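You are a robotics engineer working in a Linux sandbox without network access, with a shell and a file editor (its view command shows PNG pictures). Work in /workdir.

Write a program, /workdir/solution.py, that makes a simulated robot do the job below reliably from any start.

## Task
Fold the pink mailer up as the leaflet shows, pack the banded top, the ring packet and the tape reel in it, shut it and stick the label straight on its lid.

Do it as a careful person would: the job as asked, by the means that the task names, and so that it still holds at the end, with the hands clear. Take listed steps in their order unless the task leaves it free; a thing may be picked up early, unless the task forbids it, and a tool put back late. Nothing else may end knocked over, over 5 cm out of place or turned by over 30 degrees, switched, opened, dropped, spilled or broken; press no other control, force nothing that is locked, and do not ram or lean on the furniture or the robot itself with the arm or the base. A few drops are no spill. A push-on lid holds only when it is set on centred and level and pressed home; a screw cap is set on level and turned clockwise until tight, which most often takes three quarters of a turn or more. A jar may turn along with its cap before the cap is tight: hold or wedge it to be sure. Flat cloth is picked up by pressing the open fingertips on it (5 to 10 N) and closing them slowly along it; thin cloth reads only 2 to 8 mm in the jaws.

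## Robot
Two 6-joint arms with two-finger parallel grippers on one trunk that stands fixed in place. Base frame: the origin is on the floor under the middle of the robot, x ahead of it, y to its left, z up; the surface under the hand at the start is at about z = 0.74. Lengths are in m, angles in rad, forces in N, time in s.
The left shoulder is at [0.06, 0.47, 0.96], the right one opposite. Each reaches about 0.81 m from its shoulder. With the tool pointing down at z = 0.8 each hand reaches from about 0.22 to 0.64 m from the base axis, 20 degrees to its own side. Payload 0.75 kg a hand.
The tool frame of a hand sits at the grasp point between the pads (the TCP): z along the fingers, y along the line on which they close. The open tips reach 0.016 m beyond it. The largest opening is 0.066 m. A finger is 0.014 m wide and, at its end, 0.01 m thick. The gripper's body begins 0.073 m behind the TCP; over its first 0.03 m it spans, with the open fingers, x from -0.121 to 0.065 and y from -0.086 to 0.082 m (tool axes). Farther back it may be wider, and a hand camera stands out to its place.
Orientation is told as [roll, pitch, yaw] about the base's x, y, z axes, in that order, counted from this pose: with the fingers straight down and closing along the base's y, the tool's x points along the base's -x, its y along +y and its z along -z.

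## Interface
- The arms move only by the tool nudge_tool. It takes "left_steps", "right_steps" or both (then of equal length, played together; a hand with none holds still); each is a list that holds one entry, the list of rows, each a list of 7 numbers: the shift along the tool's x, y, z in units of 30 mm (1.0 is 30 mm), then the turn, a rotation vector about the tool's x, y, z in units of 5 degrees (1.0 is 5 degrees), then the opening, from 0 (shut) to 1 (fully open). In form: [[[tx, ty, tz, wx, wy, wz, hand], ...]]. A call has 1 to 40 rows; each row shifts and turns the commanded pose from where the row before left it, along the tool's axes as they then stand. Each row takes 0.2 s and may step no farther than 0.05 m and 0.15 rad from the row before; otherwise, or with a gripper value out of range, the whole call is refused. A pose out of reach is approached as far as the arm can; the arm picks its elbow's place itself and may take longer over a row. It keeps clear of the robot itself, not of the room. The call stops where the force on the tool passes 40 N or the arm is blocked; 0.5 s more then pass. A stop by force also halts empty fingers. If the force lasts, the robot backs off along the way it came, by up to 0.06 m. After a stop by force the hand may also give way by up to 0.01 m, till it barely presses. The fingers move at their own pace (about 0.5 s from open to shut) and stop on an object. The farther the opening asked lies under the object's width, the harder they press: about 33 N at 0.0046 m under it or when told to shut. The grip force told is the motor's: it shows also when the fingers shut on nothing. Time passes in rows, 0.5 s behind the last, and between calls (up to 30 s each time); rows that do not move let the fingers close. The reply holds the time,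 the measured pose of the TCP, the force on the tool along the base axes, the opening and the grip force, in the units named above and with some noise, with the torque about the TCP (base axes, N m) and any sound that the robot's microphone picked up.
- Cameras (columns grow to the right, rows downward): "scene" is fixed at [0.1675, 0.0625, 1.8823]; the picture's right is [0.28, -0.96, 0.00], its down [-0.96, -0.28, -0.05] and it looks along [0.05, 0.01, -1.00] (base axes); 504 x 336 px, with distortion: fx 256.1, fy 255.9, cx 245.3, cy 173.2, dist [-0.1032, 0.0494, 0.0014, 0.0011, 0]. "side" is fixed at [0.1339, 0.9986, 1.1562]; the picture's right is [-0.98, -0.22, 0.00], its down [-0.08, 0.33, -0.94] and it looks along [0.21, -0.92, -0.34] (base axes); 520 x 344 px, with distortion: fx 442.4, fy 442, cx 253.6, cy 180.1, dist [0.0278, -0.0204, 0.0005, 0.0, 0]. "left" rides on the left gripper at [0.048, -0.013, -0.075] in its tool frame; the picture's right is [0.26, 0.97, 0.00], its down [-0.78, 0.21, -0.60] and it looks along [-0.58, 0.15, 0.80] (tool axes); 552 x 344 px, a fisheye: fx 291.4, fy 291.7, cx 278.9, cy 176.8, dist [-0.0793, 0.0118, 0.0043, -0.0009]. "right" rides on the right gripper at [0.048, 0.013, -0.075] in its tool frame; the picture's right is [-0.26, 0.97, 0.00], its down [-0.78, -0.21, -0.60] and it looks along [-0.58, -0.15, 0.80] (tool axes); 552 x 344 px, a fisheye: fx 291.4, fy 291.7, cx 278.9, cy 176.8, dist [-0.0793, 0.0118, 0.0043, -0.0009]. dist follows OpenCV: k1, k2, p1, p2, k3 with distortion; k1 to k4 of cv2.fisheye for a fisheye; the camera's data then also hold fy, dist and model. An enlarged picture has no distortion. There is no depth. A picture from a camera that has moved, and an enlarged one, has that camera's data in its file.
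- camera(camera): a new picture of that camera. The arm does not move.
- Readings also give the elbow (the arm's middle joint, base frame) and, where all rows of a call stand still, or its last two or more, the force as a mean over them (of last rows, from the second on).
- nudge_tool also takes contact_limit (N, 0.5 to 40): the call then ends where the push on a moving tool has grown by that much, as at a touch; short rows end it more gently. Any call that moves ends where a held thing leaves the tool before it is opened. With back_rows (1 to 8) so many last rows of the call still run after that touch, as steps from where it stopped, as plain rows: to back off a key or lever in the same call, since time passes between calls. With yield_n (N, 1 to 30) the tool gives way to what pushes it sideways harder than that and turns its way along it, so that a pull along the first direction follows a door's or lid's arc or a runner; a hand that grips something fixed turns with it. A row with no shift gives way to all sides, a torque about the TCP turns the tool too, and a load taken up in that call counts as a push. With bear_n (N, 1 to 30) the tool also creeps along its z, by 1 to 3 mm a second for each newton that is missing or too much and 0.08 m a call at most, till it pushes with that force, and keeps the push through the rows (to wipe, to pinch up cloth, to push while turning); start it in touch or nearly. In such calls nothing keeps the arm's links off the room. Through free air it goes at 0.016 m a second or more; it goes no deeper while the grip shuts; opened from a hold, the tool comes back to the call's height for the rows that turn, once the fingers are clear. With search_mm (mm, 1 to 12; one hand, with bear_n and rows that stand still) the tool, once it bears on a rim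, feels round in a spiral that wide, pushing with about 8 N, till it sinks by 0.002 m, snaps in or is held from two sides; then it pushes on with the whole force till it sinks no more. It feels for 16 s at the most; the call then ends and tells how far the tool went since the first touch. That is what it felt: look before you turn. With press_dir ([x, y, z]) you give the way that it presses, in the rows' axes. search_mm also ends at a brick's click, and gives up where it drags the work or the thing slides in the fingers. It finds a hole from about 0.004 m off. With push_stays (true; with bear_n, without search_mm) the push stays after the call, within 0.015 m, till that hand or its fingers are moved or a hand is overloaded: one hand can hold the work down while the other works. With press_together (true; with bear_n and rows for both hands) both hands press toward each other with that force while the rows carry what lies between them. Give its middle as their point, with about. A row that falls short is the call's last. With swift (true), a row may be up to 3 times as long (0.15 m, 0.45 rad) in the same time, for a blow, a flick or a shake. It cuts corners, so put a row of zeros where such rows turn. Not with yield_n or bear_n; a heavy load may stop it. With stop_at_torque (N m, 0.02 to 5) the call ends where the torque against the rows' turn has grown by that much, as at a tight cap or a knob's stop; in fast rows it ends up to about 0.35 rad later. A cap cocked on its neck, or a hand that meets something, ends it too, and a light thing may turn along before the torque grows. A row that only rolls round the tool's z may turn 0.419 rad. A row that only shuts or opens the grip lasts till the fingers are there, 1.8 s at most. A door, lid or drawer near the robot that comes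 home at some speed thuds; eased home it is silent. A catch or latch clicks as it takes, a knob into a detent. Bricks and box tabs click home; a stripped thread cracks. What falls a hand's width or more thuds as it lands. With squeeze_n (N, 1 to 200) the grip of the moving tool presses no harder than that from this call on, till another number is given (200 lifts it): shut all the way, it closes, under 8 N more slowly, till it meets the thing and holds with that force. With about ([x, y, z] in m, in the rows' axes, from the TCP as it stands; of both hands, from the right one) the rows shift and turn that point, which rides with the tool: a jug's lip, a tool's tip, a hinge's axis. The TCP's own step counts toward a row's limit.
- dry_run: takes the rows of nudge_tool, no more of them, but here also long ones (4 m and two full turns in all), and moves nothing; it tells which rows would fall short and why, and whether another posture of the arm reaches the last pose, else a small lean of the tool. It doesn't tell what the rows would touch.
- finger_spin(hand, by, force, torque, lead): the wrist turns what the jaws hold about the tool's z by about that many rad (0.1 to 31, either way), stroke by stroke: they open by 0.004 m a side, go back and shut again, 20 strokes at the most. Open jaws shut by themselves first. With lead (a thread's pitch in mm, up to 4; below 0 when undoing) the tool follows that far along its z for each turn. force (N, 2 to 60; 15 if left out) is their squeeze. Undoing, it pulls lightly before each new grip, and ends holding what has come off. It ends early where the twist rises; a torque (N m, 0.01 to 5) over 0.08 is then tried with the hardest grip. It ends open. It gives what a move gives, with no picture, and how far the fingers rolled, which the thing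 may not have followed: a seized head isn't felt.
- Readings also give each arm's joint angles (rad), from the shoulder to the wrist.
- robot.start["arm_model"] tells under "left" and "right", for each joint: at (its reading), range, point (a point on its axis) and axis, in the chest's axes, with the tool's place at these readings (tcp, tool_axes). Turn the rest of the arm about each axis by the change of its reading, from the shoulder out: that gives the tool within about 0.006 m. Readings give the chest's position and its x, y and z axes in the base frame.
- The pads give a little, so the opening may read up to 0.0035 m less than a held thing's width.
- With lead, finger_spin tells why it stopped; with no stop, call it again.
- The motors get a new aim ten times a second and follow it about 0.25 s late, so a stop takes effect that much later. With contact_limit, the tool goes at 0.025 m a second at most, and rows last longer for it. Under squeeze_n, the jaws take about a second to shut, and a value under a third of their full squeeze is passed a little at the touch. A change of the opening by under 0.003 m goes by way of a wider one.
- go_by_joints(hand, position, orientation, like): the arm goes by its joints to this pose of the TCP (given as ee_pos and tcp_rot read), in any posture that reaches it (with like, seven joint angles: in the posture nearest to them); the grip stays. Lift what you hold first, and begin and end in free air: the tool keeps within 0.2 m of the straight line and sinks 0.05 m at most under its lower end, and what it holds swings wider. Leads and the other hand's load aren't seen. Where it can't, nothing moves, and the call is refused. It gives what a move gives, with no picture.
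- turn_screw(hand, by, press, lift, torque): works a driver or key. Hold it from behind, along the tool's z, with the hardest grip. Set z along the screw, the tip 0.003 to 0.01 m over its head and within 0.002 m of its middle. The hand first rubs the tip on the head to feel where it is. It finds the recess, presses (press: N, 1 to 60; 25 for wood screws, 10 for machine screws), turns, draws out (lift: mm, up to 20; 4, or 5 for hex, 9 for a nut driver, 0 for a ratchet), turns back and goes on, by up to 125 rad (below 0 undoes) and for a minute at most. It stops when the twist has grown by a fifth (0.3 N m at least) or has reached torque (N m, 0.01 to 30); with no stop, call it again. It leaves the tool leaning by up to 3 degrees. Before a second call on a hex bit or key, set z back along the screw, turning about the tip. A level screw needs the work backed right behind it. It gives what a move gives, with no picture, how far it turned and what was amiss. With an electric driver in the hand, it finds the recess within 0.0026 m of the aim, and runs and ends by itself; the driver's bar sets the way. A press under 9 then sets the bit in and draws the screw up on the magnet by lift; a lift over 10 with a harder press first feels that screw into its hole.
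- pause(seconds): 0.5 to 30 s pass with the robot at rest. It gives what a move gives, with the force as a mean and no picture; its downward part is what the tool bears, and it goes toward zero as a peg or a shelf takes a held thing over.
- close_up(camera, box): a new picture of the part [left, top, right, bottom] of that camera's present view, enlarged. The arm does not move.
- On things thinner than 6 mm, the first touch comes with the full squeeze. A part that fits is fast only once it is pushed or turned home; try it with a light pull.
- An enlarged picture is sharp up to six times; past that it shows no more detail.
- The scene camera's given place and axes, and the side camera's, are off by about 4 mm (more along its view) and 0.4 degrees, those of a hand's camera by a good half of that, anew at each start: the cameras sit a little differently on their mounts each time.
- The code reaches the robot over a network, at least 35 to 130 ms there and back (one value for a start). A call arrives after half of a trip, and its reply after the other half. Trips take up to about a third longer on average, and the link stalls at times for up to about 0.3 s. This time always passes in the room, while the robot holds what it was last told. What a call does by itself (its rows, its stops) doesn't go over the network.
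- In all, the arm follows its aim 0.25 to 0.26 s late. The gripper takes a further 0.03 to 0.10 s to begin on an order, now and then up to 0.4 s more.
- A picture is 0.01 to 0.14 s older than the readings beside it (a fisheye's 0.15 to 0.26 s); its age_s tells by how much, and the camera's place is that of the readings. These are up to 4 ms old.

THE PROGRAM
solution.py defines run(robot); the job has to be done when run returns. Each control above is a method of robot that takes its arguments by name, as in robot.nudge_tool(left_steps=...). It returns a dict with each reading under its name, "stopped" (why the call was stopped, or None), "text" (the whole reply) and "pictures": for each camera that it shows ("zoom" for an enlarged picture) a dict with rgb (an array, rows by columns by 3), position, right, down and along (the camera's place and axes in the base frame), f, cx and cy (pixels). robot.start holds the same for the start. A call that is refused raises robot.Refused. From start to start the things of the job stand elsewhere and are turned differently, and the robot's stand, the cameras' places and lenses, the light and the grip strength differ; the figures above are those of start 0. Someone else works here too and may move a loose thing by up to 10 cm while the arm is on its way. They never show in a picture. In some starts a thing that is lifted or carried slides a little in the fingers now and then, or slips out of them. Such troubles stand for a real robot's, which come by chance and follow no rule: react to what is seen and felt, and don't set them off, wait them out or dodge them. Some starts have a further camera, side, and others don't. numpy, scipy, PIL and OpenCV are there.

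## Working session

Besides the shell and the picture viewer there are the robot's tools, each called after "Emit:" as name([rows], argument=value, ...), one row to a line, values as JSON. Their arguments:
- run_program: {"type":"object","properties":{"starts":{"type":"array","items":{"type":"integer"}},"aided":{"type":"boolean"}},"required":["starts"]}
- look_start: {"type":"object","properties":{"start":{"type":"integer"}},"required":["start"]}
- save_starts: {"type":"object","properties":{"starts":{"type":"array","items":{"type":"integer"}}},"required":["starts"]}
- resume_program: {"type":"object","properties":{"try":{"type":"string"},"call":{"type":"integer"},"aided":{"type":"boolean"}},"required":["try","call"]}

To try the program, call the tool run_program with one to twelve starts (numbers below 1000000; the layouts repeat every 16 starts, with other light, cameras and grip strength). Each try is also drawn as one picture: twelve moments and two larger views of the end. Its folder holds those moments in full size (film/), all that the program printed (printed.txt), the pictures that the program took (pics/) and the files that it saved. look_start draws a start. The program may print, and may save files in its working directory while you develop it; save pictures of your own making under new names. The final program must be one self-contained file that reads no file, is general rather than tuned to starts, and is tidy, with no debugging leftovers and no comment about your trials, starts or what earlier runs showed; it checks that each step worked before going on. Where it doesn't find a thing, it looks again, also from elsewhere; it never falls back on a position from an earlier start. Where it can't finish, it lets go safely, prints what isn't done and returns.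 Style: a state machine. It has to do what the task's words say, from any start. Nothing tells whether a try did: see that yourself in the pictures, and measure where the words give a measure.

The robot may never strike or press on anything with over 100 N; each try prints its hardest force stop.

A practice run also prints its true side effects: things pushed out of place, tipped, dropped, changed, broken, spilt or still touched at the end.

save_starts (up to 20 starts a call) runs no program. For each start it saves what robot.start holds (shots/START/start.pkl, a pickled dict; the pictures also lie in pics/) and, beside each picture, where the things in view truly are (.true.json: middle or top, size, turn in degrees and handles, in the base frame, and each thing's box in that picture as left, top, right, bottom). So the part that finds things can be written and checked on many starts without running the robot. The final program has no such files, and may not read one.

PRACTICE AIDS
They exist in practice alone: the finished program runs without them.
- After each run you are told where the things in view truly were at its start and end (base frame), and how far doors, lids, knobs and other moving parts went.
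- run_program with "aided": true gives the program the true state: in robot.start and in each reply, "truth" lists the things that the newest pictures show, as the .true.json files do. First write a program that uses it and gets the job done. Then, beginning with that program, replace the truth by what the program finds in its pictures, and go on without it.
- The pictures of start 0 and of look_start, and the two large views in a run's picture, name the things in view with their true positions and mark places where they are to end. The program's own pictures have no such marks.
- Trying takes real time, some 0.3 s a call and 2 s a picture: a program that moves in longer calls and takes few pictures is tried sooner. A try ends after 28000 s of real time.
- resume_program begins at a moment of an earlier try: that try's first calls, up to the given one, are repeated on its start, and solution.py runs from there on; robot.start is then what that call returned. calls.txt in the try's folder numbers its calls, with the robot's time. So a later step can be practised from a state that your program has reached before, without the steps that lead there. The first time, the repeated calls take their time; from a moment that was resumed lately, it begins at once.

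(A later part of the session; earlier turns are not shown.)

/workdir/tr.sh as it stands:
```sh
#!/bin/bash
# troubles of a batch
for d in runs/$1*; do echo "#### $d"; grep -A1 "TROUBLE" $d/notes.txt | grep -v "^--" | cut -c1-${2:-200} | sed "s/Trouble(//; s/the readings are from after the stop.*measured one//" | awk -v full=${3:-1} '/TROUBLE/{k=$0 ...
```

```bash
cd /workdir; cat src/d_job.py dev.py p1.py lk.py
```

```text
# ---------------------------------------------------------------- the state machine

TRIES = 4
FOLDING_X, STATION_X, STATION_Y = 0.415, 0.355, 0.03
# After trouble a state is entered again, except for these, which start over from an earlier one.
START_OVER = {"lift_walls": ("square_up",), "press_home": ("shut",), "smooth_label": ("stick_label",)}
WALLS = {"back": (55, 100), "front": (55, 100)}
OPEN_LID = {"lid": (-6, 75), "tuck": (0, 115)}
ANY_LID = {**OPEN_LID, "lid": (-6, 102)}


class Job(Work):
    """Each state does one step, checks it, and gives the state that follows, with that state's arguments."""

    def __init__(self, robot):
        super().__init__(robot)
        self.undone = ["fold the mailer up", *("pack the " + name for name in GOODS), "shut the lid", "stick the label on"]
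        self.least_x = self.feeder = self.line = None

    def run(self):
        state, troubles = ("survey",), Counter()
        while state:
            try:
                state = self.enter(*state)
            except (Trouble, ValueError) as trouble:
                self.let_go()
                troubles[state] += 1
                if troubles[state] == TRIES:
                    print("Stopped: %s. Not done: %s." % (trouble, "; ".join(self.undone)))
                    return
                state = START_OVER.get(state[0], state)

    def enter(self, name, *arguments):
        return getattr(self, name)(*arguments)

    def done(self, goal):
        with suppress(ValueError):
            self.undone.remove(goal)

    # -- getting ready

    def survey(self):
        """Find the blank, and use it as the target by which arms and cameras are calibrated."""
        self.hands_off()
        self.limber()
        self.place, above = self.search_blank()
        views = [found for hand in HANDS for found in self.blank_views(hand)]
        again = self.search_blank()[0]
        require(np.abs((again.x - self.place.x) / [0.003, 0.003, 0.02]).max() < 1, "the blank has moved")
        self.place = calibrate_arms(self.body, self.place, views)
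        calibrate_scene(self.body, self.place, above)
        return ("make_room",)

    def make_room(self):
        """Choose the line on which the blank fits between the feeder and the board, and clear goods off it."""
        label = self.search_label()
        self.feeder = label.at(corners((-60, -20), (60, 100), 0))[:, 1].max()
        self.least_x = max(0.30, label.x[0] - 0.01)
        self.park("right")
        for _ in range(len(GOODS) + 1):
            view, low, high = next(self.table_views())
            plan = Plan(view, low, high, TABLE + BOARD, 0.003)
            self.line = np.clip(board_edge(plan) - 0.275, self.feeder + 0.25, max(0, self.feeder + 0.28))
            spots = {name: find_good(view, name, low, high, TABLE + 0.014) for name in GOODS}
            spots = {name: spot for name, spot in spots.items() if spot is not None}
            near = [name for name, spot in spots.items() if footprint(name, spot)[:, 1].min() < self.line + 0.268]
            if not near:
                return ("square_up",)
            self.move_aside(near[0], spots, plan, self.line + 0.29)
        raise Trouble("the goods could not be moved out of the mailer's way")

    def square_up(self):
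        """Lay the blank square to the robot, with its lid beyond the feeder."""
        self.hands_off()
        goal = Place(self.least_x, self.line, 0)
        for _ in range(6):
            self.look()
            if self.folds.get("back", 0) > 15:
                return ("fold_back",)
            if np.abs((goal.x - self.place.x) / [0.008, 0.012, 0.05]).max() < 1:
                return ("lift_walls",)
            self.shove(goal)
        raise Trouble("the mailer could not be squared up")

    # -- folding

    def lift_walls(self):
        """Get both long walls off the table."""
        self.hold("right", "floor")
        self.pinch_flap("left")
        self.unpin()
        self.loose = {"back": (0, 100)}
        self.tip_blank()
        self.break_creases()
        self.hands_off()
        self.look()
        require(self.folds["back"] > 15, "the back wall did not rise")
        return ("fold_back",)

    def fold_back(self):
        self.hold("left", "flap")
        self.drag(Place(max(0.37, self.least_x), self.line, 0))
        self.overfold_back(150)
        self.hold("left", "flap")
        require(self.folds["back"] > 62, "the back wall does not stand")
        return ("fold_front",)

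    def fold_front(self):
        self.hold("left", "flap")
        self.drag(Place(FOLDING_X, self.line, 0))
        self.overfold_front(150)
        self.loose["front"] = (0, 100)
        self.hold("left", "flap")
        require(self.folds["front"] > 60, "the front wall does not stand")
        self.loose = dict(WALLS)
        return "fold_ears", "right"

    def fold_ears(self, hand):
        self.hold(other(hand), "flap")
        self.drag(Place(FOLDING_X, self.line, 0))
        for wall in WALLS:
            self.push_ear(hand, wall)
        self.spread_ears(hand)
        return ("fold_ears", "left") if hand == "right" else ("erect_walls", "left", "flap", ("raise_side", "left"))

    def erect_walls(self, hand, spot, then):
        """Bring both long walls upright."""
        self.hold(other(hand), spot)
        self.loose = {"back": WALLS["back"]}
        for attempt in range(3):
            self.look_aside(hand, WALLS)
            leaning = [wall for wall in WALLS if self.folds[wall] < (84 if attempt == 0 and spot == "flap" else 79)]
            if not leaning:
                return then
            for wall in leaning:
                self.erect(hand, wall)
        raise Trouble("the long walls do not stay upright")

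    def raise_side(self, hand):
        outer = hand + " outer"
        self.hold(other(hand), "flap" if hand == "left" else "side")
        self.loose[outer] = (0, 70)
        if self.folds.get(outer, 0) < 30:
            self.pinch_flap(hand)
            self.stand_flap(hand)
            self.hold(self.anchor.hand, self.anchor.spot)
        require(self.folds[outer] > 30, "the %s side wall did not rise" % hand)
        return "roll_side", hand

    def roll_side(self, hand):
        """Roll a side wall over the ears till its tab clicks."""
        clicks = self.body.clicks
        if not self.anchor:
            self.hold(other(hand), "flap" if hand == "left" else "side")
        self.loose.pop(hand + " outer", None)
        self.roll_flap(hand)
        require(self.body.clicks > clicks, "the tab of the %s side wall did not click" % hand)
        if hand == "left":
            return "shift", max(STATION_Y, self.feeder + 0.315), ("raise_side", "right")
        return "shift", STATION_Y, ("erect_walls", "right", "side", ("pack", 0))

    def shift(self, y, then):
        """Bring the mailer to where the hands have room beside it."""
        goal = Place(STATION_X, y, 0)
        for _ in range(3):
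            self.hands_off()
            self.look()
            if np.abs((goal.x - self.place.x) / [0.015, 0.018, 0.1]).max() < 1:
                return then
            self.carry("left", goal)
        raise Trouble("the mailer did not slide along")

    # -- packing

    def pack(self, index):
        self.done("fold the mailer up")
        name = list(GOODS)[index]
        self.hands_off()
        self.look()
        spot = self.search_good(name)
        if (np.abs(self.place.local(vec(*spot[:2], TABLE))[:2]) > (70, 45)).any():
            self.lay_in(name, spot)
        self.done("pack the " + name)
        return ("pack", index + 1) if index + 1 < len(GOODS) else ("fold_tuck",)

    # -- shutting

    def fold_tuck(self):
        self.hold("left", "side")
        self.look_aside("right", {**WALLS, **OPEN_LID})
        self.roll_tuck("right")
        self.look_aside("right", {**WALLS, **OPEN_LID})
        require(self.folds["tuck"] > 35, "the tuck flap is not folded")
        return self.next_wing()

    def next_wing(self):
        for hand in ("right", "left"):
            if self.folds.get(hand + " wing", 0) < 70:
                return "fold_wing", hand
        return ("shut",)

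    def fold_wing(self, hand):
        """Fold a wing of the lid in, and check it from the other side, where it shows against the table."""
        wing = hand + " wing"
        self.hold(other(hand), "side")
        self.look_aside(hand, {**WALLS, **OPEN_LID})
        self.pinch_wing(hand)
        self.hands_off()
        self.look()
        self.folds[wing] = 0
        self.look_aside(other(hand), {**WALLS, **OPEN_LID, wing: (0, 100)})
        require(self.folds[wing] >= 70, "the %s wing of the lid is not folded" % hand)
        return self.next_wing()

    def shut(self):
        self.hands_off()
        self.look()
        self.look_aside("left", {**WALLS, **ANY_LID})
        if self.lid_gap() < 20:
            return ("press_home",)
        if self.folds["front"] < 76:
            return "erect_walls", "left", "side", ("shut",)
        self.park("left")
        self.tuck_in("left")
        return ("press_home",)

    def lid_gap(self):
        return 180 - self.folds["back"] - self.folds["lid"]

    def press_home(self):
        self.hands_off()
        self.look(ANY_LID, 0.4)
        self.look_aside("left", {**WALLS, **ANY_LID})
        require(self.lid_gap() < 20, "the lid has sprung open")
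        self.press_lid("left")
        self.look_aside("left", {**WALLS, **ANY_LID})
        require(self.lid_gap() < 8, "the lid does not stay shut")
        self.done("shut the lid")
        return ("stick_label",)

    # -- the label

    def stick_label(self):
        self.hands_off()
        self.look()
        self.peel(self.search_label())
        self.lay_label()
        return ("smooth_label",)

    def smooth_label(self):
        self.hands_off()
        self.look(least=0.3)
        goal = self.label_goal()
        self.dab(goal + [*self.see_label(goal, vec(0, 0))[:2], 0])
        self.hands_off()
        self.look(least=0.3)
        self.done("stick the label on")
        if abs(self.see_label(self.label_goal(), vec(0, 0))[2]) > np.radians(6):
            print("Not done: the label is on the lid, but not straight.")
        return None


def run(robot):
    Job(robot).run()
# development harness: loads src/*.py into one module and hooks notes, traces, checkpoints and snapshots in from outside
import sys,types,glob,pickle,os,json,traceback,time
def load():
    m=types.ModuleType('job'); sys.modules['job']=m
    for f in sorted(glob.glob('/workdir/src/*.py')): exec(compile(open(f).read(),f,'exec'),m.__dict__)
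    return m
J=load(); globals().update({k:v for k,v in J.__dict__.items() if not k.startswith('__') and k!='run'})
np.set_printoptions(precision=3,suppress=True,linewidth=200)
G=types.SimpleNamespace(job=None,sn=0,snaps=(),stop=None,has_side=True,notes=None,side=None)
def note(*a): print(*a,file=G.notes or sys.stdout)
def short(n): return n.replace('pink mailer ','').replace(' wall top',' top').replace(' wall','').replace('tuck flap','tuck').replace('lid wing','wing')
def abbr(n): return {'lid':'Lid','tuck':'Tk'}.get(n) or ''.join(w[0] for w in n.split()).upper()
def true_folds(T): return {short(n):t['now'] for n,t in T.items() if 'now' in t}
def ints(x): return '('+','.join(str(int(round(v))) for v in x)+')'
def truth_text(job,since=1):
    r=job.body.robot; T=r.truth
    s=' '.join('%s%d'%(abbr(short(n)),round(t['now'])) for n,t in sorted(T.items()) if t['n']>r.n-since and 'now' in t and abs(t['now'])>2.5)
    m=T.get('pink mailer')
    if m and m['n']>r.n-since and job.place is not None: s+=' | box%s y%.1f t%s'%(ints(job.place.local(m['centre'])),m['yaw']+90-np.degrees(job.place.x[2]),m['tilt'])
    return s
def hands_text(job):
    if job.place is None: return ''
    return ' '.join('%s%s e%s F%s w%.0f'%(h[0].upper(),ints(job.place.local(a.pose()[0])),ints(job.body.error(h)@job.place.R/MM),ints(a.load@job.place.R),a.width/MM) for h,a in job.arms.items() if a.pose()[0][2]<1.0)
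def caller():
    return '<'.join([f.name for f in traceback.extract_stack() if f.filename.endswith(('c_work.py','d_job.py')) and f.name not in('go','fly','run','enter','<genexpr>','<listcomp>')][::-1][:2])
class Counted:
    def __init__(s,robot,n=0): s._r=robot; s.n=n; s.start=robot.start; s.Refused=robot.Refused; s.truth={}; s.last=robot.start
    def __getattr__(s,k):
        f=getattr(s._r,k)
        def g(**a):
            s.n+=1
            try: r=f(**a)
            except s.Refused as e: note('  [%d] REFUSED'%s.n,k,str(e)[:150]); raise
            for t in r.get('truth',[]):
                o=s.truth.get(t['name']); s.truth[t['name']]=dict(t,n=s.n)
                if o and 'mailer' not in t['name'] and np.linalg.norm(np.subtract(o['centre'],t['centre']))>0.012 and not G.job.carried and not any(w in caller() for w in('pick','peel','lay_')): note('  [%d] MOVED'%s.n,t['name'],o['centre'],o['n'],t['centre'],t['yaw'],t['tilt'])
            for l in r['text'].split('\n'):
                if 'heard' in l or 'fell short' in l or 'falls short' in l: note('  [%d] %s %s'%(s.n,caller(),l[:160]))
            if r['stopped']: note('  [%d] STOP'%s.n,caller(),r['stopped'][:160])
            if 'left_joint angles' in r: s.last=r
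            return r
        return g
def after(cls,name,fn):
    old=getattr(cls,name)
    def new(*a,**k):
        r=old(*a,**k); fn(r,*a,**k); return r
    setattr(cls,name,new)
def trace(r,body,name,**a):
    job=G.job; n=body.robot.n
    if name in('nudge_tool','go_by_joints','pause'):
        other_things=' '.join('%s%s y%d t%d'%(k.split()[-1],ints(job.place.local(t['centre'])),round(t['yaw']),round(t['tilt'])) for k,t in body.robot.truth.items() if t['n']==n and k in(*GOODS,'label') and job.place is not None and any(w in caller() for w in('pick','lay_','peel','dab','aside')))
        with open('trace.txt','a') as o: o.write('%d t%.0f %s%s: %s | %s %s\n'%(n,r['time_s'],'>'*(name=='go_by_joints'),caller(),hands_text(job),truth_text(job),other_things))
        if name=='nudge_tool' and any(w==caller().split('<')[0] for w in G.snaps): snap(job,caller().split('<')[0])
def snap(job,tag,cams=('side',),centre=(0,20,70),half=150):
    b=job.body; G.sn+=1
    if job.place is None: return
    for c in [c for c in cams if c!='side' or G.has_side] or ['scene']:
        if c=='side':
            if G.side is None: G.side=b.picture('side')
            v=G.side; P=job.place.at(centre); q=v.project(P); h=half*MM*v.data['f']/np.linalg.norm(P-v.t)
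            v=b.picture('side',[max(0,q[0]-1.5*h),max(0,q[1]-h),min(519,q[0]+1.5*h),min(343,q[1]+h)])
        elif c=='scene': v=b.from_above(job.place.at(np.array(centre)+np.array([[1,1,0],[-1,1,0],[1,-1,0],[-1,-1,0]])*half*0.8))
        else: v=b.picture(c)
        cv2.imwrite(f's{b.robot.n:03d}_{tag}_{c}.png',v.rgb[:,:,::-1])
def dump(tag,view,*rest):
    job=G.job; r=job.body.robot
    pickle.dump((dict(view.data,rgb=view.rgb),view.R,view.t,view.camera,[h for hand,a in job.arms.items() if hand!=view.camera for h in a.hulls()],{k:t for k,t in r.truth.items()},r.n,*rest),open(f'v{r.n:03d}_{tag}.pkl','wb'))
def undump(f):
    d,R,t,cam,hulls,T,n,*rest=pickle.load(open(f,'rb')); v=View(d); v.R,v.t,v.camera=R,t,cam; v.hide(hulls); return (v,T,n,*rest)
def measured(r,view,place,folds,spans):
    job=G.job; tf=true_folds(job.body.robot.truth); dump('look' if view.camera=='scene' else 'aside',view,place.x,folds,spans)
    note('  [%d] %s'%(job.body.robot.n,'look' if view.camera=='scene' else 'ASIDE'),ints((r[0].x-place.x)*[1000,1000,57.3]),'%.2f'%r[2],' '.join('%s%d'%(abbr(k),round(r[1].get(k,-99))) for k in spans),'||',truth_text(types.SimpleNamespace(body=job.body,place=r[0])))
def hook():
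    after(Body,'call',trace); after(J,'measure_mailer',measured)
    after(J,'fit_label',lambda r,view,place,centre,slope:(dump('label',view,place.x,centre,slope),note('  label fit',None if r is None else r*[1,1,57.3])))
    after(J,'find_good',lambda r,view,name,*a,**k:note('  find',name,view.camera,r,G.job.body.robot.truth.get(name,{}).get('centre')) if r is None or view.camera!='scene' else None)
    after(J,'calibrate_arms',lambda r,body,place,views:note('  calibrated',len(views),r.x))
    after(Work,'lift_edge',lambda r,s,hand,far:note('  edge',hand,far,r) if not r else None)
    after(Job,'make_room',lambda r,s:note('  least_x %.3f feeder %.3f line %.3f'%(s.least_x,s.feeder,s.line)))
    after(Body,'picture',lambda r,b,cam,box=None:dump('in',r,G.job.place.x,G.job.folds) if caller().startswith('lay_in') else None)
    enter=Job.enter
    def entered(job,*state):
        r=job.body.robot; job.body.robot=None
        pickle.dump((r.n,r.last['time_s'],r.last['left_joint angles']+r.last['right_joint angles'],state,job),open('ck%03d_%s.pkl'%(r.n,state[0]),'wb')); job.body.robot=r
        note('== [%d] t%.0f'%(r.n,r.last['time_s']),*[s for s in state if not isinstance(s,tuple)])
        if G.stop and G.stop(state): return None
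        try: return enter(job,*state)
        except Exception as e:
            note('  [%d] TROUBLE'%r.n,repr(e)[:200],caller_of(e)); note('     ',hands_text(job),'|',truth_text(job,3)); snap(job,'trouble',('scene','side'),half=230)
            if not isinstance(e,Trouble): note(traceback.format_exc()[-600:])
            raise
    Job.enter=entered
def caller_of(e): return '<'.join(['%s:%d'%(f.name,f.lineno) for f in traceback.extract_tb(e.__traceback__) if f.filename.endswith(('c_work.py','d_job.py')) and f.name not in('go','fly','enter')][::-1][:3])
def restore(robot):
    for f in sorted(glob.glob('/workdir/runs/*/ck[0-9]*.pkl'),key=os.path.getmtime,reverse=True)[:3000]:
        if os.path.dirname(f)==os.getcwd(): continue
        try: n,t,q,state,job=pickle.load(open(f,'rb'))
        except Exception: continue
        if abs(t-robot.start['time_s'])<5 and np.abs(np.array(q)-(robot.start['left_joint angles']+robot.start['right_joint angles'])).max()<0.03 and (G.match is None or G.match in f):
            job.body.robot=Counted(robot,n); note('restored',f); return job,state
    raise Exception('no checkpoint at %s'%robot.start['time_s'])
def begin(robot,snaps=(),stop=None,match=None):
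    G.notes=open('notes.txt','w',buffering=1); G.snaps,G.stop,G.match=snaps,stop,match; hook()
    if robot.start['time_s']>1:
        job,state=restore(robot); G.has_side=getattr(job,'has_side',True)
    else:
        job,state=Job(Counted(robot)),None; job.has_side=G.has_side='side' in robot.start['pictures']
    G.job=job; return job,state
def whole(robot,first=None,**k):
    job,state=begin(robot,**k)
    if first or state: Job.survey=lambda self:first or state
    job.run(); snap(job,'end',('scene','side'),centre=(0,0,70),half=110); note('END undone:',job.undone,'t%.0f'%job.body.robot.last['time_s'],truth_text(job,2))
    T=job.body.robot.truth
    if 'label' in T and 'pink mailer lid' in T:
        a=np.radians(T['pink mailer']['yaw']); note('    label-lid',ints(rot_z(a).T@(np.array(T['label']['centre'])-T['pink mailer lid']['centre'])*1000),'yaw %.1f'%(T['label']['yaw']-np.degrees(a)),'tilt',T['label']['tilt'],T['label'].get('foot_top_z'))
def overlay(v,place,folds,scale=1):
    im=cv2.resize(v.rgb[:,:,::-1].copy(),None,fx=scale,fy=scale,interpolation=cv2.INTER_CUBIC)
    for q in v.project(rim_points(place,folds,v.t)):
        if abs(q).max()<3000: cv2.circle(im,tuple(np.round((q+0.5)*scale-0.5).astype(int).tolist()),1 if scale>1 else 0,(0,255,0),-1)
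    return im
def sub(f,old,new):
    s=open(f).read(); assert s.count(old)==1,(f,s.count(old),old); open(f,'w').write(s.replace(old,new))
def cut(f,a,b,new):
    s=open(f).read(); i=s.index(a); j=s.index(b,i); open(f,'w').write(s[:i]+new+s[j:])
A,G,B,C,D=['/workdir/src/'+x+'.py' for x in ('a_base','a_goods','b_move','c_work','d_job')]
# re-run looks from dumps:  lk.py run:n ...
from dev import *
ims=[]
for a in sys.argv[1:]:
    r,n=a.split(':'); f=glob.glob(f'runs/{r}*/v{int(n):03d}_*.pkl')[0]
    v,T,n,px,folds,spans=undump(f); p,fo,fit=measure_mailer(v,Place(*px),folds,spans)
    print(a,ints((p.x-px)*[1000,1000,57.3]),round(fit,2),{k:round(fo.get(k,-99)) for k in spans},'true box',ints(p.local(T['pink mailer']['centre'])))
    im=overlay(v,p,fo); ev=np.dstack([(v.evidence*100+128).astype(np.uint8)]*3); ev[v.blocked>0]=(255,128,0)
    h=420; ims.append(np.vstack([cv2.resize(x,(int(x.shape[1]*h/x.shape[0]),h),interpolation=cv2.INTER_AREA) for x in (im,ev)]))
cv2.imwrite('v/a.png',np.hstack(ims))
```

```bash
cd /workdir; ./tr.sh 095 220 1; cat t16.py
```

```text
#### runs/095_start32
  [236] TROUBLE 'the right hand does not hold the card') check_pinch:297<pinch_flap:293<raise_side:146
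      L(-76,-12,81) e(0,1,1) F(-2,0,20) w48 R(183,-22,53) e(-1,0,-1) F(-2,1,2) w0 | F83 LBE91 LFE90 LI96 LO90 LT83 RFE88 RT7 | box(-5,6,1) y-0.3 t0
[264] again;   [362] TROUBLE Refusal('it found no way there; nothing moved') pick:516<lay_in:552<pack:184
       | LBE89 LFE89 LI89 LO90 LT91 | box(-3,5,1) y0.1 t0
[372] again; [382] again; [392] again;   [359] REFUSED go_by_joints it found no way there; nothing moved
  [362] REFUSED go_by_joints it found no way there; nothing moved
END undone: ['pack the tape reel', 'shut the lid', 'stick the label on'] t766 LBE89 LFE89 LI89 LO90 LT91 | box(-3,5,1) y0.1 t0
    label-lid (378,-161,-46) yaw -2.0 tilt 0 [0.814, 0.816]
#### runs/095_start33
  [116] TROUBLE 'the back wall did not rise') lift_walls:99
       | LI8 LT15 | box(5,2,24) y-1.3 t27
  [167] TROUBLE 'the mailer has moved under the hand') hold:207<fold_front:115
      L(-150,0,5) e(-6,4,-1) F(0,2,11) w66 | B73 F56 LBE-4 LI8 LT8 | box(6,-3,2) y-0.7 t0
  [266] TROUBLE 'stopped in row 7 (left hand): the force on the tool passed its limit at 46 N (') roll_flap:459<roll_side:158
      L(-73,-16,72) e(0,0,0) F(-4,-3,6) w32 R(142,1,7) e(0,0,0) F(2,-2,5) w66 | LBE100 LFE101 LI49 LO50 LT68 RBE80 RFE88 | box(6,-2,1) y-0.2 t0
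  [304] TROUBLE 'the tab of the left side wall did not click') roll_side:159
      L(-79,-14,99) e(0,2,-1) F(9,7,-4) w33 R(151,14,7) e(9,14,1) F(2,3,20) w65 | F60 LBE80 LFE90 LI7 LO15 LT80 RBE80 RFE88 | box(18,28,2) y-7.3 t0
[346] again;   [359] TROUBLE 'the mailer does not look as it should') look:156<hold:203<roll_side:156
       | LFE90 LI7 LO16 LT80 | box(7,30,1) y-4.1 t0
END undone: ['fold the mailer up', 'pack the banded top', 'pack the ring packet', 'pack the tape reel', 'shut the lid', 'stick the label on'] t761 LFE90 LI7 LO16 LT80 | b
    label-lid (350,-173,-41) yaw 6.0 tilt 0 [0.814, 0.816]
#### runs/095_start34
  [86] TROUBLE 'the left hand does not hold the card') check_pinch:297<pinch_flap:293<lift_walls:92
      L(-186,-19,52) e(-2,3,-1) F(0,1,2) w0 R(-1,-15,6) e(-2,0,0) F(3,-2,20) w0 |  | box(3,-4,1) y0.4 t0
[118] again; [148] again; [177] again; END undone: ['fold the mailer up', 'pack the banded top', 'pack the ring packet', 'pack the tape reel', 'shut the lid', 'stick the label on'] t309 LI3 LT6 | box(2,-3,2) y
    label-lid (363,-191,73) yaw 0.0 tilt 0 [0.814, 0.816]
#### runs/095_start35
  [370] TROUBLE 'the left wing of the lid is not folded') fold_wing:214
      R(184,0,240) e(-1,1,1) F(3,-5,-2) w66 | B84 F84 RBE89 RFE89 RI89 RW90 RO90 RT91 Tk53 | box(0,-5,1) y-0.4 t0
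[399] again; [425] again; [451] again; END undone: ['shut the lid', 'stick the label on'] t950 LBE89 LFE89 LI86 LW100 LO90 LT93 Tk53 | box(0,-6,1) y-1.1 t0
    label-lid (357,-71,-46) yaw 3.0 tilt 0 [0.814, 0.816]
#### runs/095_start36
  [226] TROUBLE 'the right hand does not hold the card') check_pinch:297<pinch_flap:293<raise_side:146
      L(-78,-14,79) e(-1,0,-1) F(-1,-1,20) w48 R(182,-23,53) e(-1,-1,0) F(0,1,3) w0 | F83 LBE90 LFE90 LI100 LO90 LT79 RFE92 RT6 | box(-4,-1,1) y0.9 t0
  [401] TROUBLE 'the left wing of the lid is not folded') fold_wing:214
      R(183,-2,241) e(-1,1,1) F(2,-2,1) w66 | B84 F83 RBE89 RFE89 RI89 RW86 RO90 RT90 Tk53 | box(1,-3,1) y-0.5 t0
END undone: [] t1038 LBE89 LFE89 LI100 LW95 LO90 LT80 RT91 | box(0,-2,1) y0.3 t0
    label-lid (20,4,2) yaw 0.0 tilt 3 [0.812, 0.816]
#### runs/095_start37
  [280] TROUBLE 'the long walls do not stay upright') erect_walls:139
      L(-74,4,80) e(0,1,0) F(1,-1,20) w48 R(211,91,171) e(0,0,1) F(-2,9,-3) w0 | B74 F82 LBE89 LFE89 LI90 LO90 LT89 RBE89 RT80 | box(2,-14,3) y-13.1 t1
[318] again; [356] again; [394] again; END undone: ['fold the mailer up', 'pack the banded top', 'pack the ring packet', 'pack the tape reel', 'shut the lid', 'stick the label on'] t814 LBE89 LFE89 LI89 LO90 L
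    label-lid (295,154,-42) yaw 34.0 tilt 0 [0.814, 0.816]
#### runs/095_start39
  [351] TROUBLE 'the right wing of the lid is not folded') fold_wing:214
      L(-183,3,240) e(2,0,0) F(-2,-4,-2) w66 | LBE89 LFE89 LI89 LW-3 LO90 LT90 Lid5 Tk52 | box(-5,-1,1) y1.0 t0
[378] again; [406] again; [432] again; END undone: ['shut the lid', 'stick the label on'] t896 LBE89 LFE89 LI88 LW-4 LO90 LT91 Tk51 | box(-4,0,1) y1.2 t0
    label-lid (406,-147,-46) yaw 0.0 tilt 0 [0.814, 0.816]
#### runs/095_start40
  [115] TROUBLE 'the back wall did not rise') lift_walls:99
       | LI8 LT12 | box(-4,2,25) y0.1 t28
  [292] TROUBLE 'the fingers did not get round the banded top') pick:527<lay_in:552<pack:184
      L(-320,120,28) e(0,8,16) F(-1,1,22) w62 | B84 LBE89 LFE89 LI88 LO90 LT92 | box(-6,-8,1) y-0.9 t0
  [385] TROUBLE 'the right wing of the lid is not folded') fold_wing:214
      L(-184,2,241) e(1,1,2) F(-3,-6,-3) w66 | LBE89 LFE89 LI87 LO90 LT92 Lid3 Tk53 | box(-6,-4,1) y-0.6 t0
[418] again; [450] again; [486] again;   [295] MOVED banded top [0.418, 0.348, 0.772] 294 [0.406, 0.349, 0.757] -94.0 0
  [357] REFUSED go_by_joints it found no way there; nothing moved
  [476] REFUSED go_by_joints it found no way there; nothing moved
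END undone: ['shut the lid', 'stick the label on'] t942 LBE89 LFE89 LI87 LO90 LT93 Tk52 | box(-6,-4,1) y-0.8 t0
    label-lid (378,-88,-46) yaw 3.0 tilt 0 [0.814, 0.816]
#### runs/095_start41
  [301] TROUBLE 'the fingers did not get round the tape reel') pick:527<lay_in:552<pack:184
      L(-365,80,22) e(0,2,10) F(-3,-13,30) w61 | B81 LBE89 LFE89 LI98 LO90 LT81 | box(0,-8,1) y-0.1 t0
  [358] TROUBLE 'the right wing of the lid is not folded') fold_wing:214
      L(-184,-1,240) e(1,1,-1) F(-1,-3,0) w66 | B83 F81 LBE89 LFE89 LI97 LO90 LT82 Lid4 Tk52 | box(1,-7,1) y0.7 t0
[385] again; [413] again; [439] again; END undone: ['shut the lid', 'stick the label on'] t901 LBE89 LFE89 LI96 LO90 LT84 RW96 Tk52 | box(0,-7,1) y0.1 t0
    label-lid (356,-37,-46) yaw 0.0 tilt 0 [0.814, 0.816]
#### runs/095_start43
  [374] TROUBLE 'the left wing of the lid is not folded') fold_wing:214
      R(183,-3,240) e(-2,1,1) F(3,-4,0) w66 | B83 F84 RBE89 RFE89 RI94 RW88 RO90 RT85 Tk53 | box(-1,-5,1) y-0.3 t0
[404] again; [433] again; [459] again; END undone: ['shut the lid', 'stick the label on'] t962 LBE89 LFE89 LI88 LW98 LO90 LT92 RW88 Tk52 | box(-1,-5,1) y-0.4 t0
    label-lid (395,-89,-46) yaw -1.0 tilt 0 [0.814, 0.816]
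#### runs/095_start46
  [249] TROUBLE 'the right hand does not hold the card') check_pinch:297<pinch_flap:293<raise_side:146
      L(-77,-11,79) e(-3,2,-1) F(-1,-1,19) w48 R(182,-21,55) e(-2,1,2) F(-6,5,-3) w0 | F83 LBE91 LFE91 LI89 LO90 LT90 RFE88 RI3 RT6 | box(-2,1,1) y-1.0 t0
[279] again;   [310] TROUBLE 'the edge of the right side flap did not rise') pinch_flap:288<raise_side:146
      L(-77,-14,79) e(0,-1,-1) F(0,0,18) w47 R(217,-23,29) e(-2,-1,1) F(-7,6,-5) w56 | F83 LBE89 LFE89 LI88 LO90 LT91 RI30 RT6 | box(0,0,2) y-0.8 t0
[341] again; END undone: ['fold the mailer up', 'pack the banded top', 'pack the ring packet', 'pack the tape reel', 'shut the lid', 'stick the label on'] t719 LBE89 LFE89 LI88 LO90 L
    label-lid (388,-126,-46) yaw -4.0 tilt 0 [0.814, 0.816]
#### runs/095_start47
  [241] TROUBLE 'stopped in row 9 (right hand): the force on the tool passed its limit at 40 N (') roll_flap:459<roll_side:158
      L(-75,-12,80) e(0,0,0) F(-1,-3,5) w48 R(66,-16,75) e(0,0,0) F(1,-1,4) w34 | LBE90 LFE91 LI98 LO90 LT81 RBE114 RFE112 RI51 RO55 RT65 | box(1,4,1) y-0.7 t0
  [261] TROUBLE 'the mailer does not look as it should') look:156<hold:206<roll_side:156
      L(-76,-13,79) e(-1,1,-1) F(-1,-1,19) w48 | B82 F84 LBE89 LFE89 LI98 LO90 LT81 | box(2,3,3) y0.0 t1
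[276] again; [292] again; END undone: ['fold the mailer up', 'pack the banded top', 'pack the ring packet', 'pack the tape reel', 'shut the lid', 'stick the label on'] t612 LBE89 LFE89 LI95 LO90 L
    label-lid (384,-67,-46) yaw -3.0 tilt 0 [0.814, 0.816]
from dev import *
for a,w in (('094_start26:426','right wing'),('094_start26:439','right wing'),('094_start26:406','right wing'),('094_start22:384','left wing'),('094_start22:405','left wing'),('094_start26:383','left wing')):
    r,n=a.split(':'); f=glob.glob(f'runs/{r}*/v{int(n):03d}_*.pkl')[0]
    v,T,n,px,folds,spans=undump(f); p,fo,fit=measure_mailer(v,Place(*px),{**folds,w:88},{**spans,w:(0,100)})
    k=(v.data["f"] * MM / np.linalg.norm(v.t - p.origin)) ** 2
    L=np.array([likeness(v,p,{**fo,w:x}) for x in range(0,101,10)])/k
    print(a,round(fit,2),{k:round(fo.get(k,-99)) for k in [*spans,w]},true_folds(T).get(w),np.round(L-L.max()))
```

```bash
cd /workdir; for s in 35 36 39 40 41 43; do echo "## $s"; grep -h "ASIDE\|== .*wing" runs/095_start$s/notes.txt | tail -n 22 | head -n 14 | cut -c1-190; done; python lk.py 095_start35:370 095_start39:351 095_start41:358
```

```text
## 35
  [177] ASIDE (3,-2,0) 0.88 B71 F65 || B70 F67 RBE81 RFE88 | box(-1,-9,2) y-0.8 t0
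  [188] ASIDE (-1,-2,0) 0.75 B85 F83 || B84 F84 RBE81 RFE88 | box(-1,-8,2) y-1.0 t0
  [263] ASIDE (0,0,0) 0.98 B85 F83 || B84 F84 LBE89 LFE89 LI86 LO90 LT93 | box(-1,-7,2) y-0.9 t0
  [324] ASIDE (0,-1,0) 0.98 B84 F84 Lid-1 Tk1 || B84 F84 LBE89 LFE90 LI86 LO90 LT93 | box(-1,-5,1) y-0.3 t0
  [332] ASIDE (-1,-2,-1) 0.97 B86 F84 Lid3 Tk53 || B87 F84 LBE89 LFE89 LI86 LW-3 LO90 LT93 Tk54 | box(-1,-6,1) y-0.1 t0
== [332] t712 fold_wing right
  [337] ASIDE (1,-1,0) 0.96 B86 F84 Lid3 Tk52 || B87 F84 LBE89 LFE89 LI86 LW-3 LO90 LT93 Tk54 | box(-1,-6,1) y-0.2 t0
  [349] ASIDE (1,-2,0) 0.87 B85 F84 Lid3 Tk54 RW88 || F84 LBE89 LFE89 LI86 LW-3 LO90 LT94 Tk53 | box(-2,-6,1) y0.2 t0
== [349] t749 fold_wing left
  [358] ASIDE (1,-3,0) 0.92 B84 F84 Lid4 Tk52 || B86 F84 RBE89 RFE89 RI96 RW90 RO90 RT83 Tk53 | box(-3,-7,2) y0.1 t0
  [370] ASIDE (0,-2,0) 0.86 B83 F85 Lid1 Tk116 LW0 || B84 RBE89 RFE89 RI89 RW90 RO90 RT91 Tk53 | box(-2,-5,1) y-0.4 t0
== [377] t801 fold_wing left
  [385] ASIDE (3,-3,0) 0.76 B83 F83 Lid3 Tk51 || B84 F84 RBE89 RFE89 RI89 RW90 RO90 RT91 Tk53 | box(-3,-8,2) y-0.4 t0
  [399] ASIDE (-1,-1,0) 0.85 B83 F84 Lid1 Tk116 LW0 || LW99 RBE89 RFE89 RI89 RW90 RO90 RT91 Tk53 | box(0,-6,1) y-0.4 t0
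## 36
  [171] ASIDE (3,2,0) 0.93 B70 F68 || B68 F69 RBE86 RFE92 | box(1,-5,2) y0.4 t0
  [182] ASIDE (-1,2,0) 0.81 B86 F83 || B85 F84 RBE86 RFE92 | box(-1,-4,2) y0.1 t0
  [290] ASIDE (1,2,0) 0.97 B82 F83 || B82 F83 LBE89 LFE89 LI98 LO90 LT82 | box(0,-3,2) y-0.2 t0
  [351] ASIDE (1,1,0) 0.98 B82 F83 Lid-1 Tk1 || B82 F83 LBE89 LFE89 LI98 LO90 LT82 | box(-1,-3,1) y-0.1 t0
  [359] ASIDE (-1,1,-1) 0.96 B86 F83 Lid0 Tk53 || B86 F83 LBE89 LFE89 LI98 LO90 LT82 Tk54 | box(-1,-2,1) y0.3 t0
== [359] t750 fold_wing right
  [364] ASIDE (0,3,2) 0.95 B86 F83 Lid0 Tk54 || B86 F83 LBE89 LFE89 LI98 LO90 LT82 Tk54 | box(-1,-2,1) y0.4 t0
  [379] ASIDE (-1,0,1) 0.90 B83 F84 Lid5 Tk54 RW84 || LBE89 LFE89 LI98 LO90 LT82 Tk54 | box(1,-3,1) y0.7 t0
== [379] t789 fold_wing left
  [388] ASIDE (1,0,-1) 0.91 B82 F84 Lid7 Tk51 || B85 F83 RBE89 RFE89 RI89 RW86 RO90 RT90 Tk54 | box(0,-3,2) y0.4 t0
  [401] ASIDE (2,0,-1) 0.85 B83 F83 Lid1 Tk116 LW8 || B84 F83 RBE89 RFE89 RI89 RW86 RO90 RT90 Tk53 | box(1,-3,1) y0.7 t0
== [407] t841 fold_wing left
  [419] ASIDE (1,0,0) 0.80 B82 F83 Lid3 Tk51 || B84 F83 RBE89 RFE89 RI89 RW86 RO90 RT91 Tk53 | box(0,-3,2) y-0.1 t0
  [432] ASIDE (1,0,0) 0.97 B82 F83 Lid2 Tk52 LW94 || B83 F83 RBE89 RFE89 RI89 RW86 RO90 RT91 Tk53 | box(0,-3,1) y-0.3 t0
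## 39
  [174] ASIDE (2,0,0) 0.92 B73 F66 || B72 F68 RBE87 RFE92 | box(-5,-2,1) y0.6 t0
  [185] ASIDE (0,0,0) 0.80 B85 F84 || B85 F84 RBE87 RFE91 | box(-5,-1,2) y0.4 t0
  [256] ASIDE (-3,3,0) 0.97 B83 F83 || B82 F83 LBE89 LFE89 LI91 LO90 LT89 | box(-2,-2,2) y0.2 t0
  [320] ASIDE (-5,2,0) 0.98 B82 F84 Lid0 Tk2 || B82 F83 LBE89 LFE89 LI91 LO90 LT89 | box(-3,0,2) y-0.1 t0
  [331] ASIDE (-3,1,-1) 0.97 B82 F84 Lid9 Tk51 || B83 F83 LBE89 LFE89 LI89 LW-4 LO90 LT90 Lid7 Tk52 | box(-3,-1,2) y0.9 t0
== [331] t698 fold_wing right
  [336] ASIDE (-5,3,1) 0.96 B81 F84 Lid9 Tk50 || B83 F83 LBE89 LFE89 LI89 LW-4 LO90 LT90 Lid7 Tk52 | box(-3,-1,1) y0.8 t0
  [351] ASIDE (-5,0,0) 0.85 B82 F84 Lid6 Tk114 RW0 || LBE89 LFE89 LI89 LW-3 LO90 LT90 Lid5 Tk52 | box(-5,-1,1) y1.4 t0
== [358] t746 fold_wing right
  [366] ASIDE (-5,4,0) 0.83 B82 F84 Lid7 Tk52 || B83 F83 LBE89 LFE89 LI89 LW-4 LO90 LT91 Lid5 Tk52 | box(-3,0,2) y0.9 t0
  [378] ASIDE (-4,0,0) 0.87 B81 F84 Lid7 Tk115 RW0 || LBE89 LFE89 LI89 LW-4 LO90 LT91 Lid5 Tk51 | box(-4,0,1) y1.3 t0
== [384] t796 fold_wing right
  [392] ASIDE (-5,3,0) 0.78 B82 F84 Lid5 Tk115 || B83 F83 LBE89 LFE89 LI89 LW-4 LO90 LT91 Lid5 Tk51 | box(-3,-1,2) y0.9 t0
  [406] ASIDE (-5,0,0) 0.87 B81 F84 Lid6 Tk115 RW0 || LBE89 LFE89 LI88 LW-3 LO90 LT91 Lid4 Tk51 | box(-5,-1,1) y0.9 t0
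## 40
  [197] ASIDE (2,-3,0) 0.88 B72 F65 || B71 F67 RBE84 RFE86 | box(-6,-6,2) y-0.1 t0
  [208] ASIDE (0,-3,0) 0.72 B85 F83 || B85 F84 RBE84 RFE86 | box(-7,-5,2) y-0.3 t0
  [281] ASIDE (-3,2,0) 0.97 B84 F83 || B84 F83 LBE89 LFE89 LI88 LO90 LT92 | box(-5,-5,2) y-0.2 t0
  [356] ASIDE (-4,2,0) 0.96 B83 F84 Lid0 Tk2 || B84 F83 LBE89 LFE89 LI88 LO90 LT92 | box(-5,-3,1) y-0.3 t0
  [368] ASIDE (-2,1,-1) 0.98 B83 F84 Lid5 Tk52 || B85 F84 LBE89 LFE89 LI88 LO90 LT92 Lid3 Tk53 | box(-5,-3,1) y-0.7 t0
== [368] t739 fold_wing right
  [373] ASIDE (-5,2,0) 0.97 B83 F84 Lid5 Tk53 || B85 F84 LBE89 LFE89 LI87 LO90 LT92 Lid3 Tk53 | box(-4,-3,1) y0.4 t0
  [385] ASIDE (-4,-1,-1) 0.82 B83 F83 Lid4 Tk93 RW0 || LBE89 LFE89 LI87 LO90 LT92 Lid3 Tk53 | box(-7,-4,1) y0.4 t0
== [391] t783 fold_wing right
  [404] ASIDE (-5,1,-1) 0.83 B83 F84 Lid5 Tk51 || B84 F84 LBE90 LFE90 LI87 LO90 LT92 Lid3 Tk53 | box(-5,-3,1) y0.2 t0
  [418] ASIDE (-4,-1,-1) 0.86 B83 F84 Lid3 Tk116 RW0 || LBE90 LFE90 LI87 LO90 LT92 Tk52 | box(-6,-4,1) y0.1 t0
== [424] t835 fold_wing right
  [438] ASIDE (-6,0,-1) 0.82 B83 F85 Lid5 Tk51 || B84 F84 LBE90 LFE90 LI87 LO90 LT93 Tk52 | box(-6,-2,1) y0.5 t0
  [450] ASIDE (-4,0,-1) 0.86 B83 F84 Lid3 Tk96 RW0 || LBE90 LFE90 LI87 LO90 LT93 Tk52 | box(-6,-4,1) y0.7 t0
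## 41
  [172] ASIDE (1,1,0) 0.91 B68 F69 || B68 F69 RBE87 RFE92 | box(2,-9,1) y0.5 t0
  [183] ASIDE (0,1,0) 0.76 B85 F82 || B84 F82 RBE87 RFE92 | box(0,-8,1) y0.2 t0
  [260] ASIDE (2,3,0) 0.98 B82 F80 || B81 F81 LBE89 LFE89 LI98 LO90 LT81 | box(2,-8,2) y-0.3 t1
  [333] ASIDE (-1,1,0) 0.97 B81 F81 Lid0 Tk0 || B81 F81 LBE89 LFE89 LI98 LO90 LT82 | box(1,-7,2) y-0.2 t0
  [341] ASIDE (-1,1,-1) 0.97 B84 F81 Lid4 Tk53 || B84 F81 LBE89 LFE89 LI97 LO90 LT82 Lid4 Tk53 | box(1,-8,2) y-0.6 t0
== [341] t711 fold_wing right
  [346] ASIDE (1,2,0) 0.98 B84 F81 Lid4 Tk53 || B84 F81 LBE89 LFE89 LI97 LO90 LT82 Lid4 Tk53 | box(1,-8,2) y-0.6 t0
  [358] ASIDE (0,0,0) 0.87 B82 F82 Lid5 Tk116 RW0 || B83 F81 LBE89 LFE89 LI97 LO90 LT82 Lid4 Tk52 | box(0,-7,1) y0.7 t0
== [364] t756 fold_wing right
  [372] ASIDE (1,2,0) 0.81 B82 F81 Lid6 Tk51 || B83 F81 LBE89 LFE89 LI96 LO90 LT83 Lid4 Tk52 | box(1,-7,2) y0.2 t0
  [385] ASIDE (-1,1,0) 0.87 B82 F82 Lid4 Tk116 RW0 || B83 F81 LBE89 LFE89 LI96 LO90 LT84 Lid3 Tk52 | box(1,-6,1) y0.7 t0
== [391] t805 fold_wing right
  [401] ASIDE (2,2,0) 0.84 B83 F81 Lid4 Tk51 || B83 F81 LBE89 LFE89 LI96 LO90 LT84 Lid3 Tk52 | box(2,-8,1) y0.3 t0
  [413] ASIDE (0,0,0) 0.87 B83 F82 Lid4 Tk116 RW0 || B84 F81 LBE89 LFE89 LI96 LO90 LT84 Lid3 Tk52 | box(0,-7,1) y0.6 t0
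## 43
  [179] ASIDE (2,-2,0) 0.91 B71 F66 || B70 F68 RBE87 RFE92 | box(-2,-5,2) y0.2 t0
  [190] ASIDE (0,-2,0) 0.76 B87 F83 || B86 F84 RBE87 RFE92 | box(-3,-5,2) y-0.1 t0
  [262] ASIDE (1,1,0) 0.97 B84 F83 || B83 F83 LBE89 LFE89 LI88 LO90 LT92 | box(1,-5,2) y-0.4 t0
  [325] ASIDE (-1,1,0) 0.97 B83 F84 Lid0 Tk3 || B83 F83 LBE89 LFE89 LI88 LO90 LT92 | box(-1,-3,2) y-0.4 t0
  [333] ASIDE (-1,0,-1) 0.95 B83 F84 Lid6 Tk53 || B85 F83 LBE89 LFE89 LI88 LO90 LT92 Lid4 Tk54 | box(0,-3,1) y-0.2 t0
== [333] t711 fold_wing right
  [338] ASIDE (-1,3,0) 0.96 B83 F84 Lid6 Tk53 || B85 F83 LBE89 LFE89 LI88 LO90 LT92 Lid4 Tk54 | box(0,-4,1) y-0.2 t0
  [352] ASIDE (0,-2,-1) 0.88 B82 F84 Lid6 Tk55 RW86 || LBE89 LFE89 LI88 LO90 LT92 Lid3 Tk53 | box(-2,-3,1) y0.5 t0
== [352] t750 fold_wing left
  [362] ASIDE (0,-3,0) 0.85 B81 F84 Lid7 Tk49 || B84 F84 Lid3 RBE89 RFE89 RI96 RW88 RO90 RT83 Tk53 | box(-3,-4,2) y0.1 t0
  [374] ASIDE (2,2,0) 0.86 B83 F83 Lid2 Tk116 LW0 || B83 F84 RBE89 RFE89 RI94 RW88 RO90 RT85 Tk53 | box(1,-5,1) y-0.1 t0
== [381] t805 fold_wing left
  [392] ASIDE (1,-4,0) 0.70 B81 F83 Lid6 Tk48 || B83 F84 RBE89 RFE89 RI94 RW88 RO90 RT85 Tk53 | box(-4,-4,1) y0.1 t0
  [404] ASIDE (2,3,0) 0.86 B83 F83 Lid2 Tk116 LW0 || B83 F84 RBE89 RFE89 RI94 RW88 RO90 RT85 Tk53 | box(2,-5,1) y0.4 t0
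095_start35:370 (0,-2,0) 0.86 {'back': 83, 'front': 85, 'lid': 1, 'tuck': 116, 'left wing': 0} true box (-2,-5,1)
095_start39:351 (-5,0,0) 0.85 {'back': 82, 'front': 84, 'lid': 6, 'tuck': 114, 'right wing': 0} true box (-5,-1,1)
095_start41:358 (0,0,0) 0.87 {'back': 82, 'front': 82, 'lid': 5, 'tuck': 116, 'right wing': 0} true box (0,-7,1)
```

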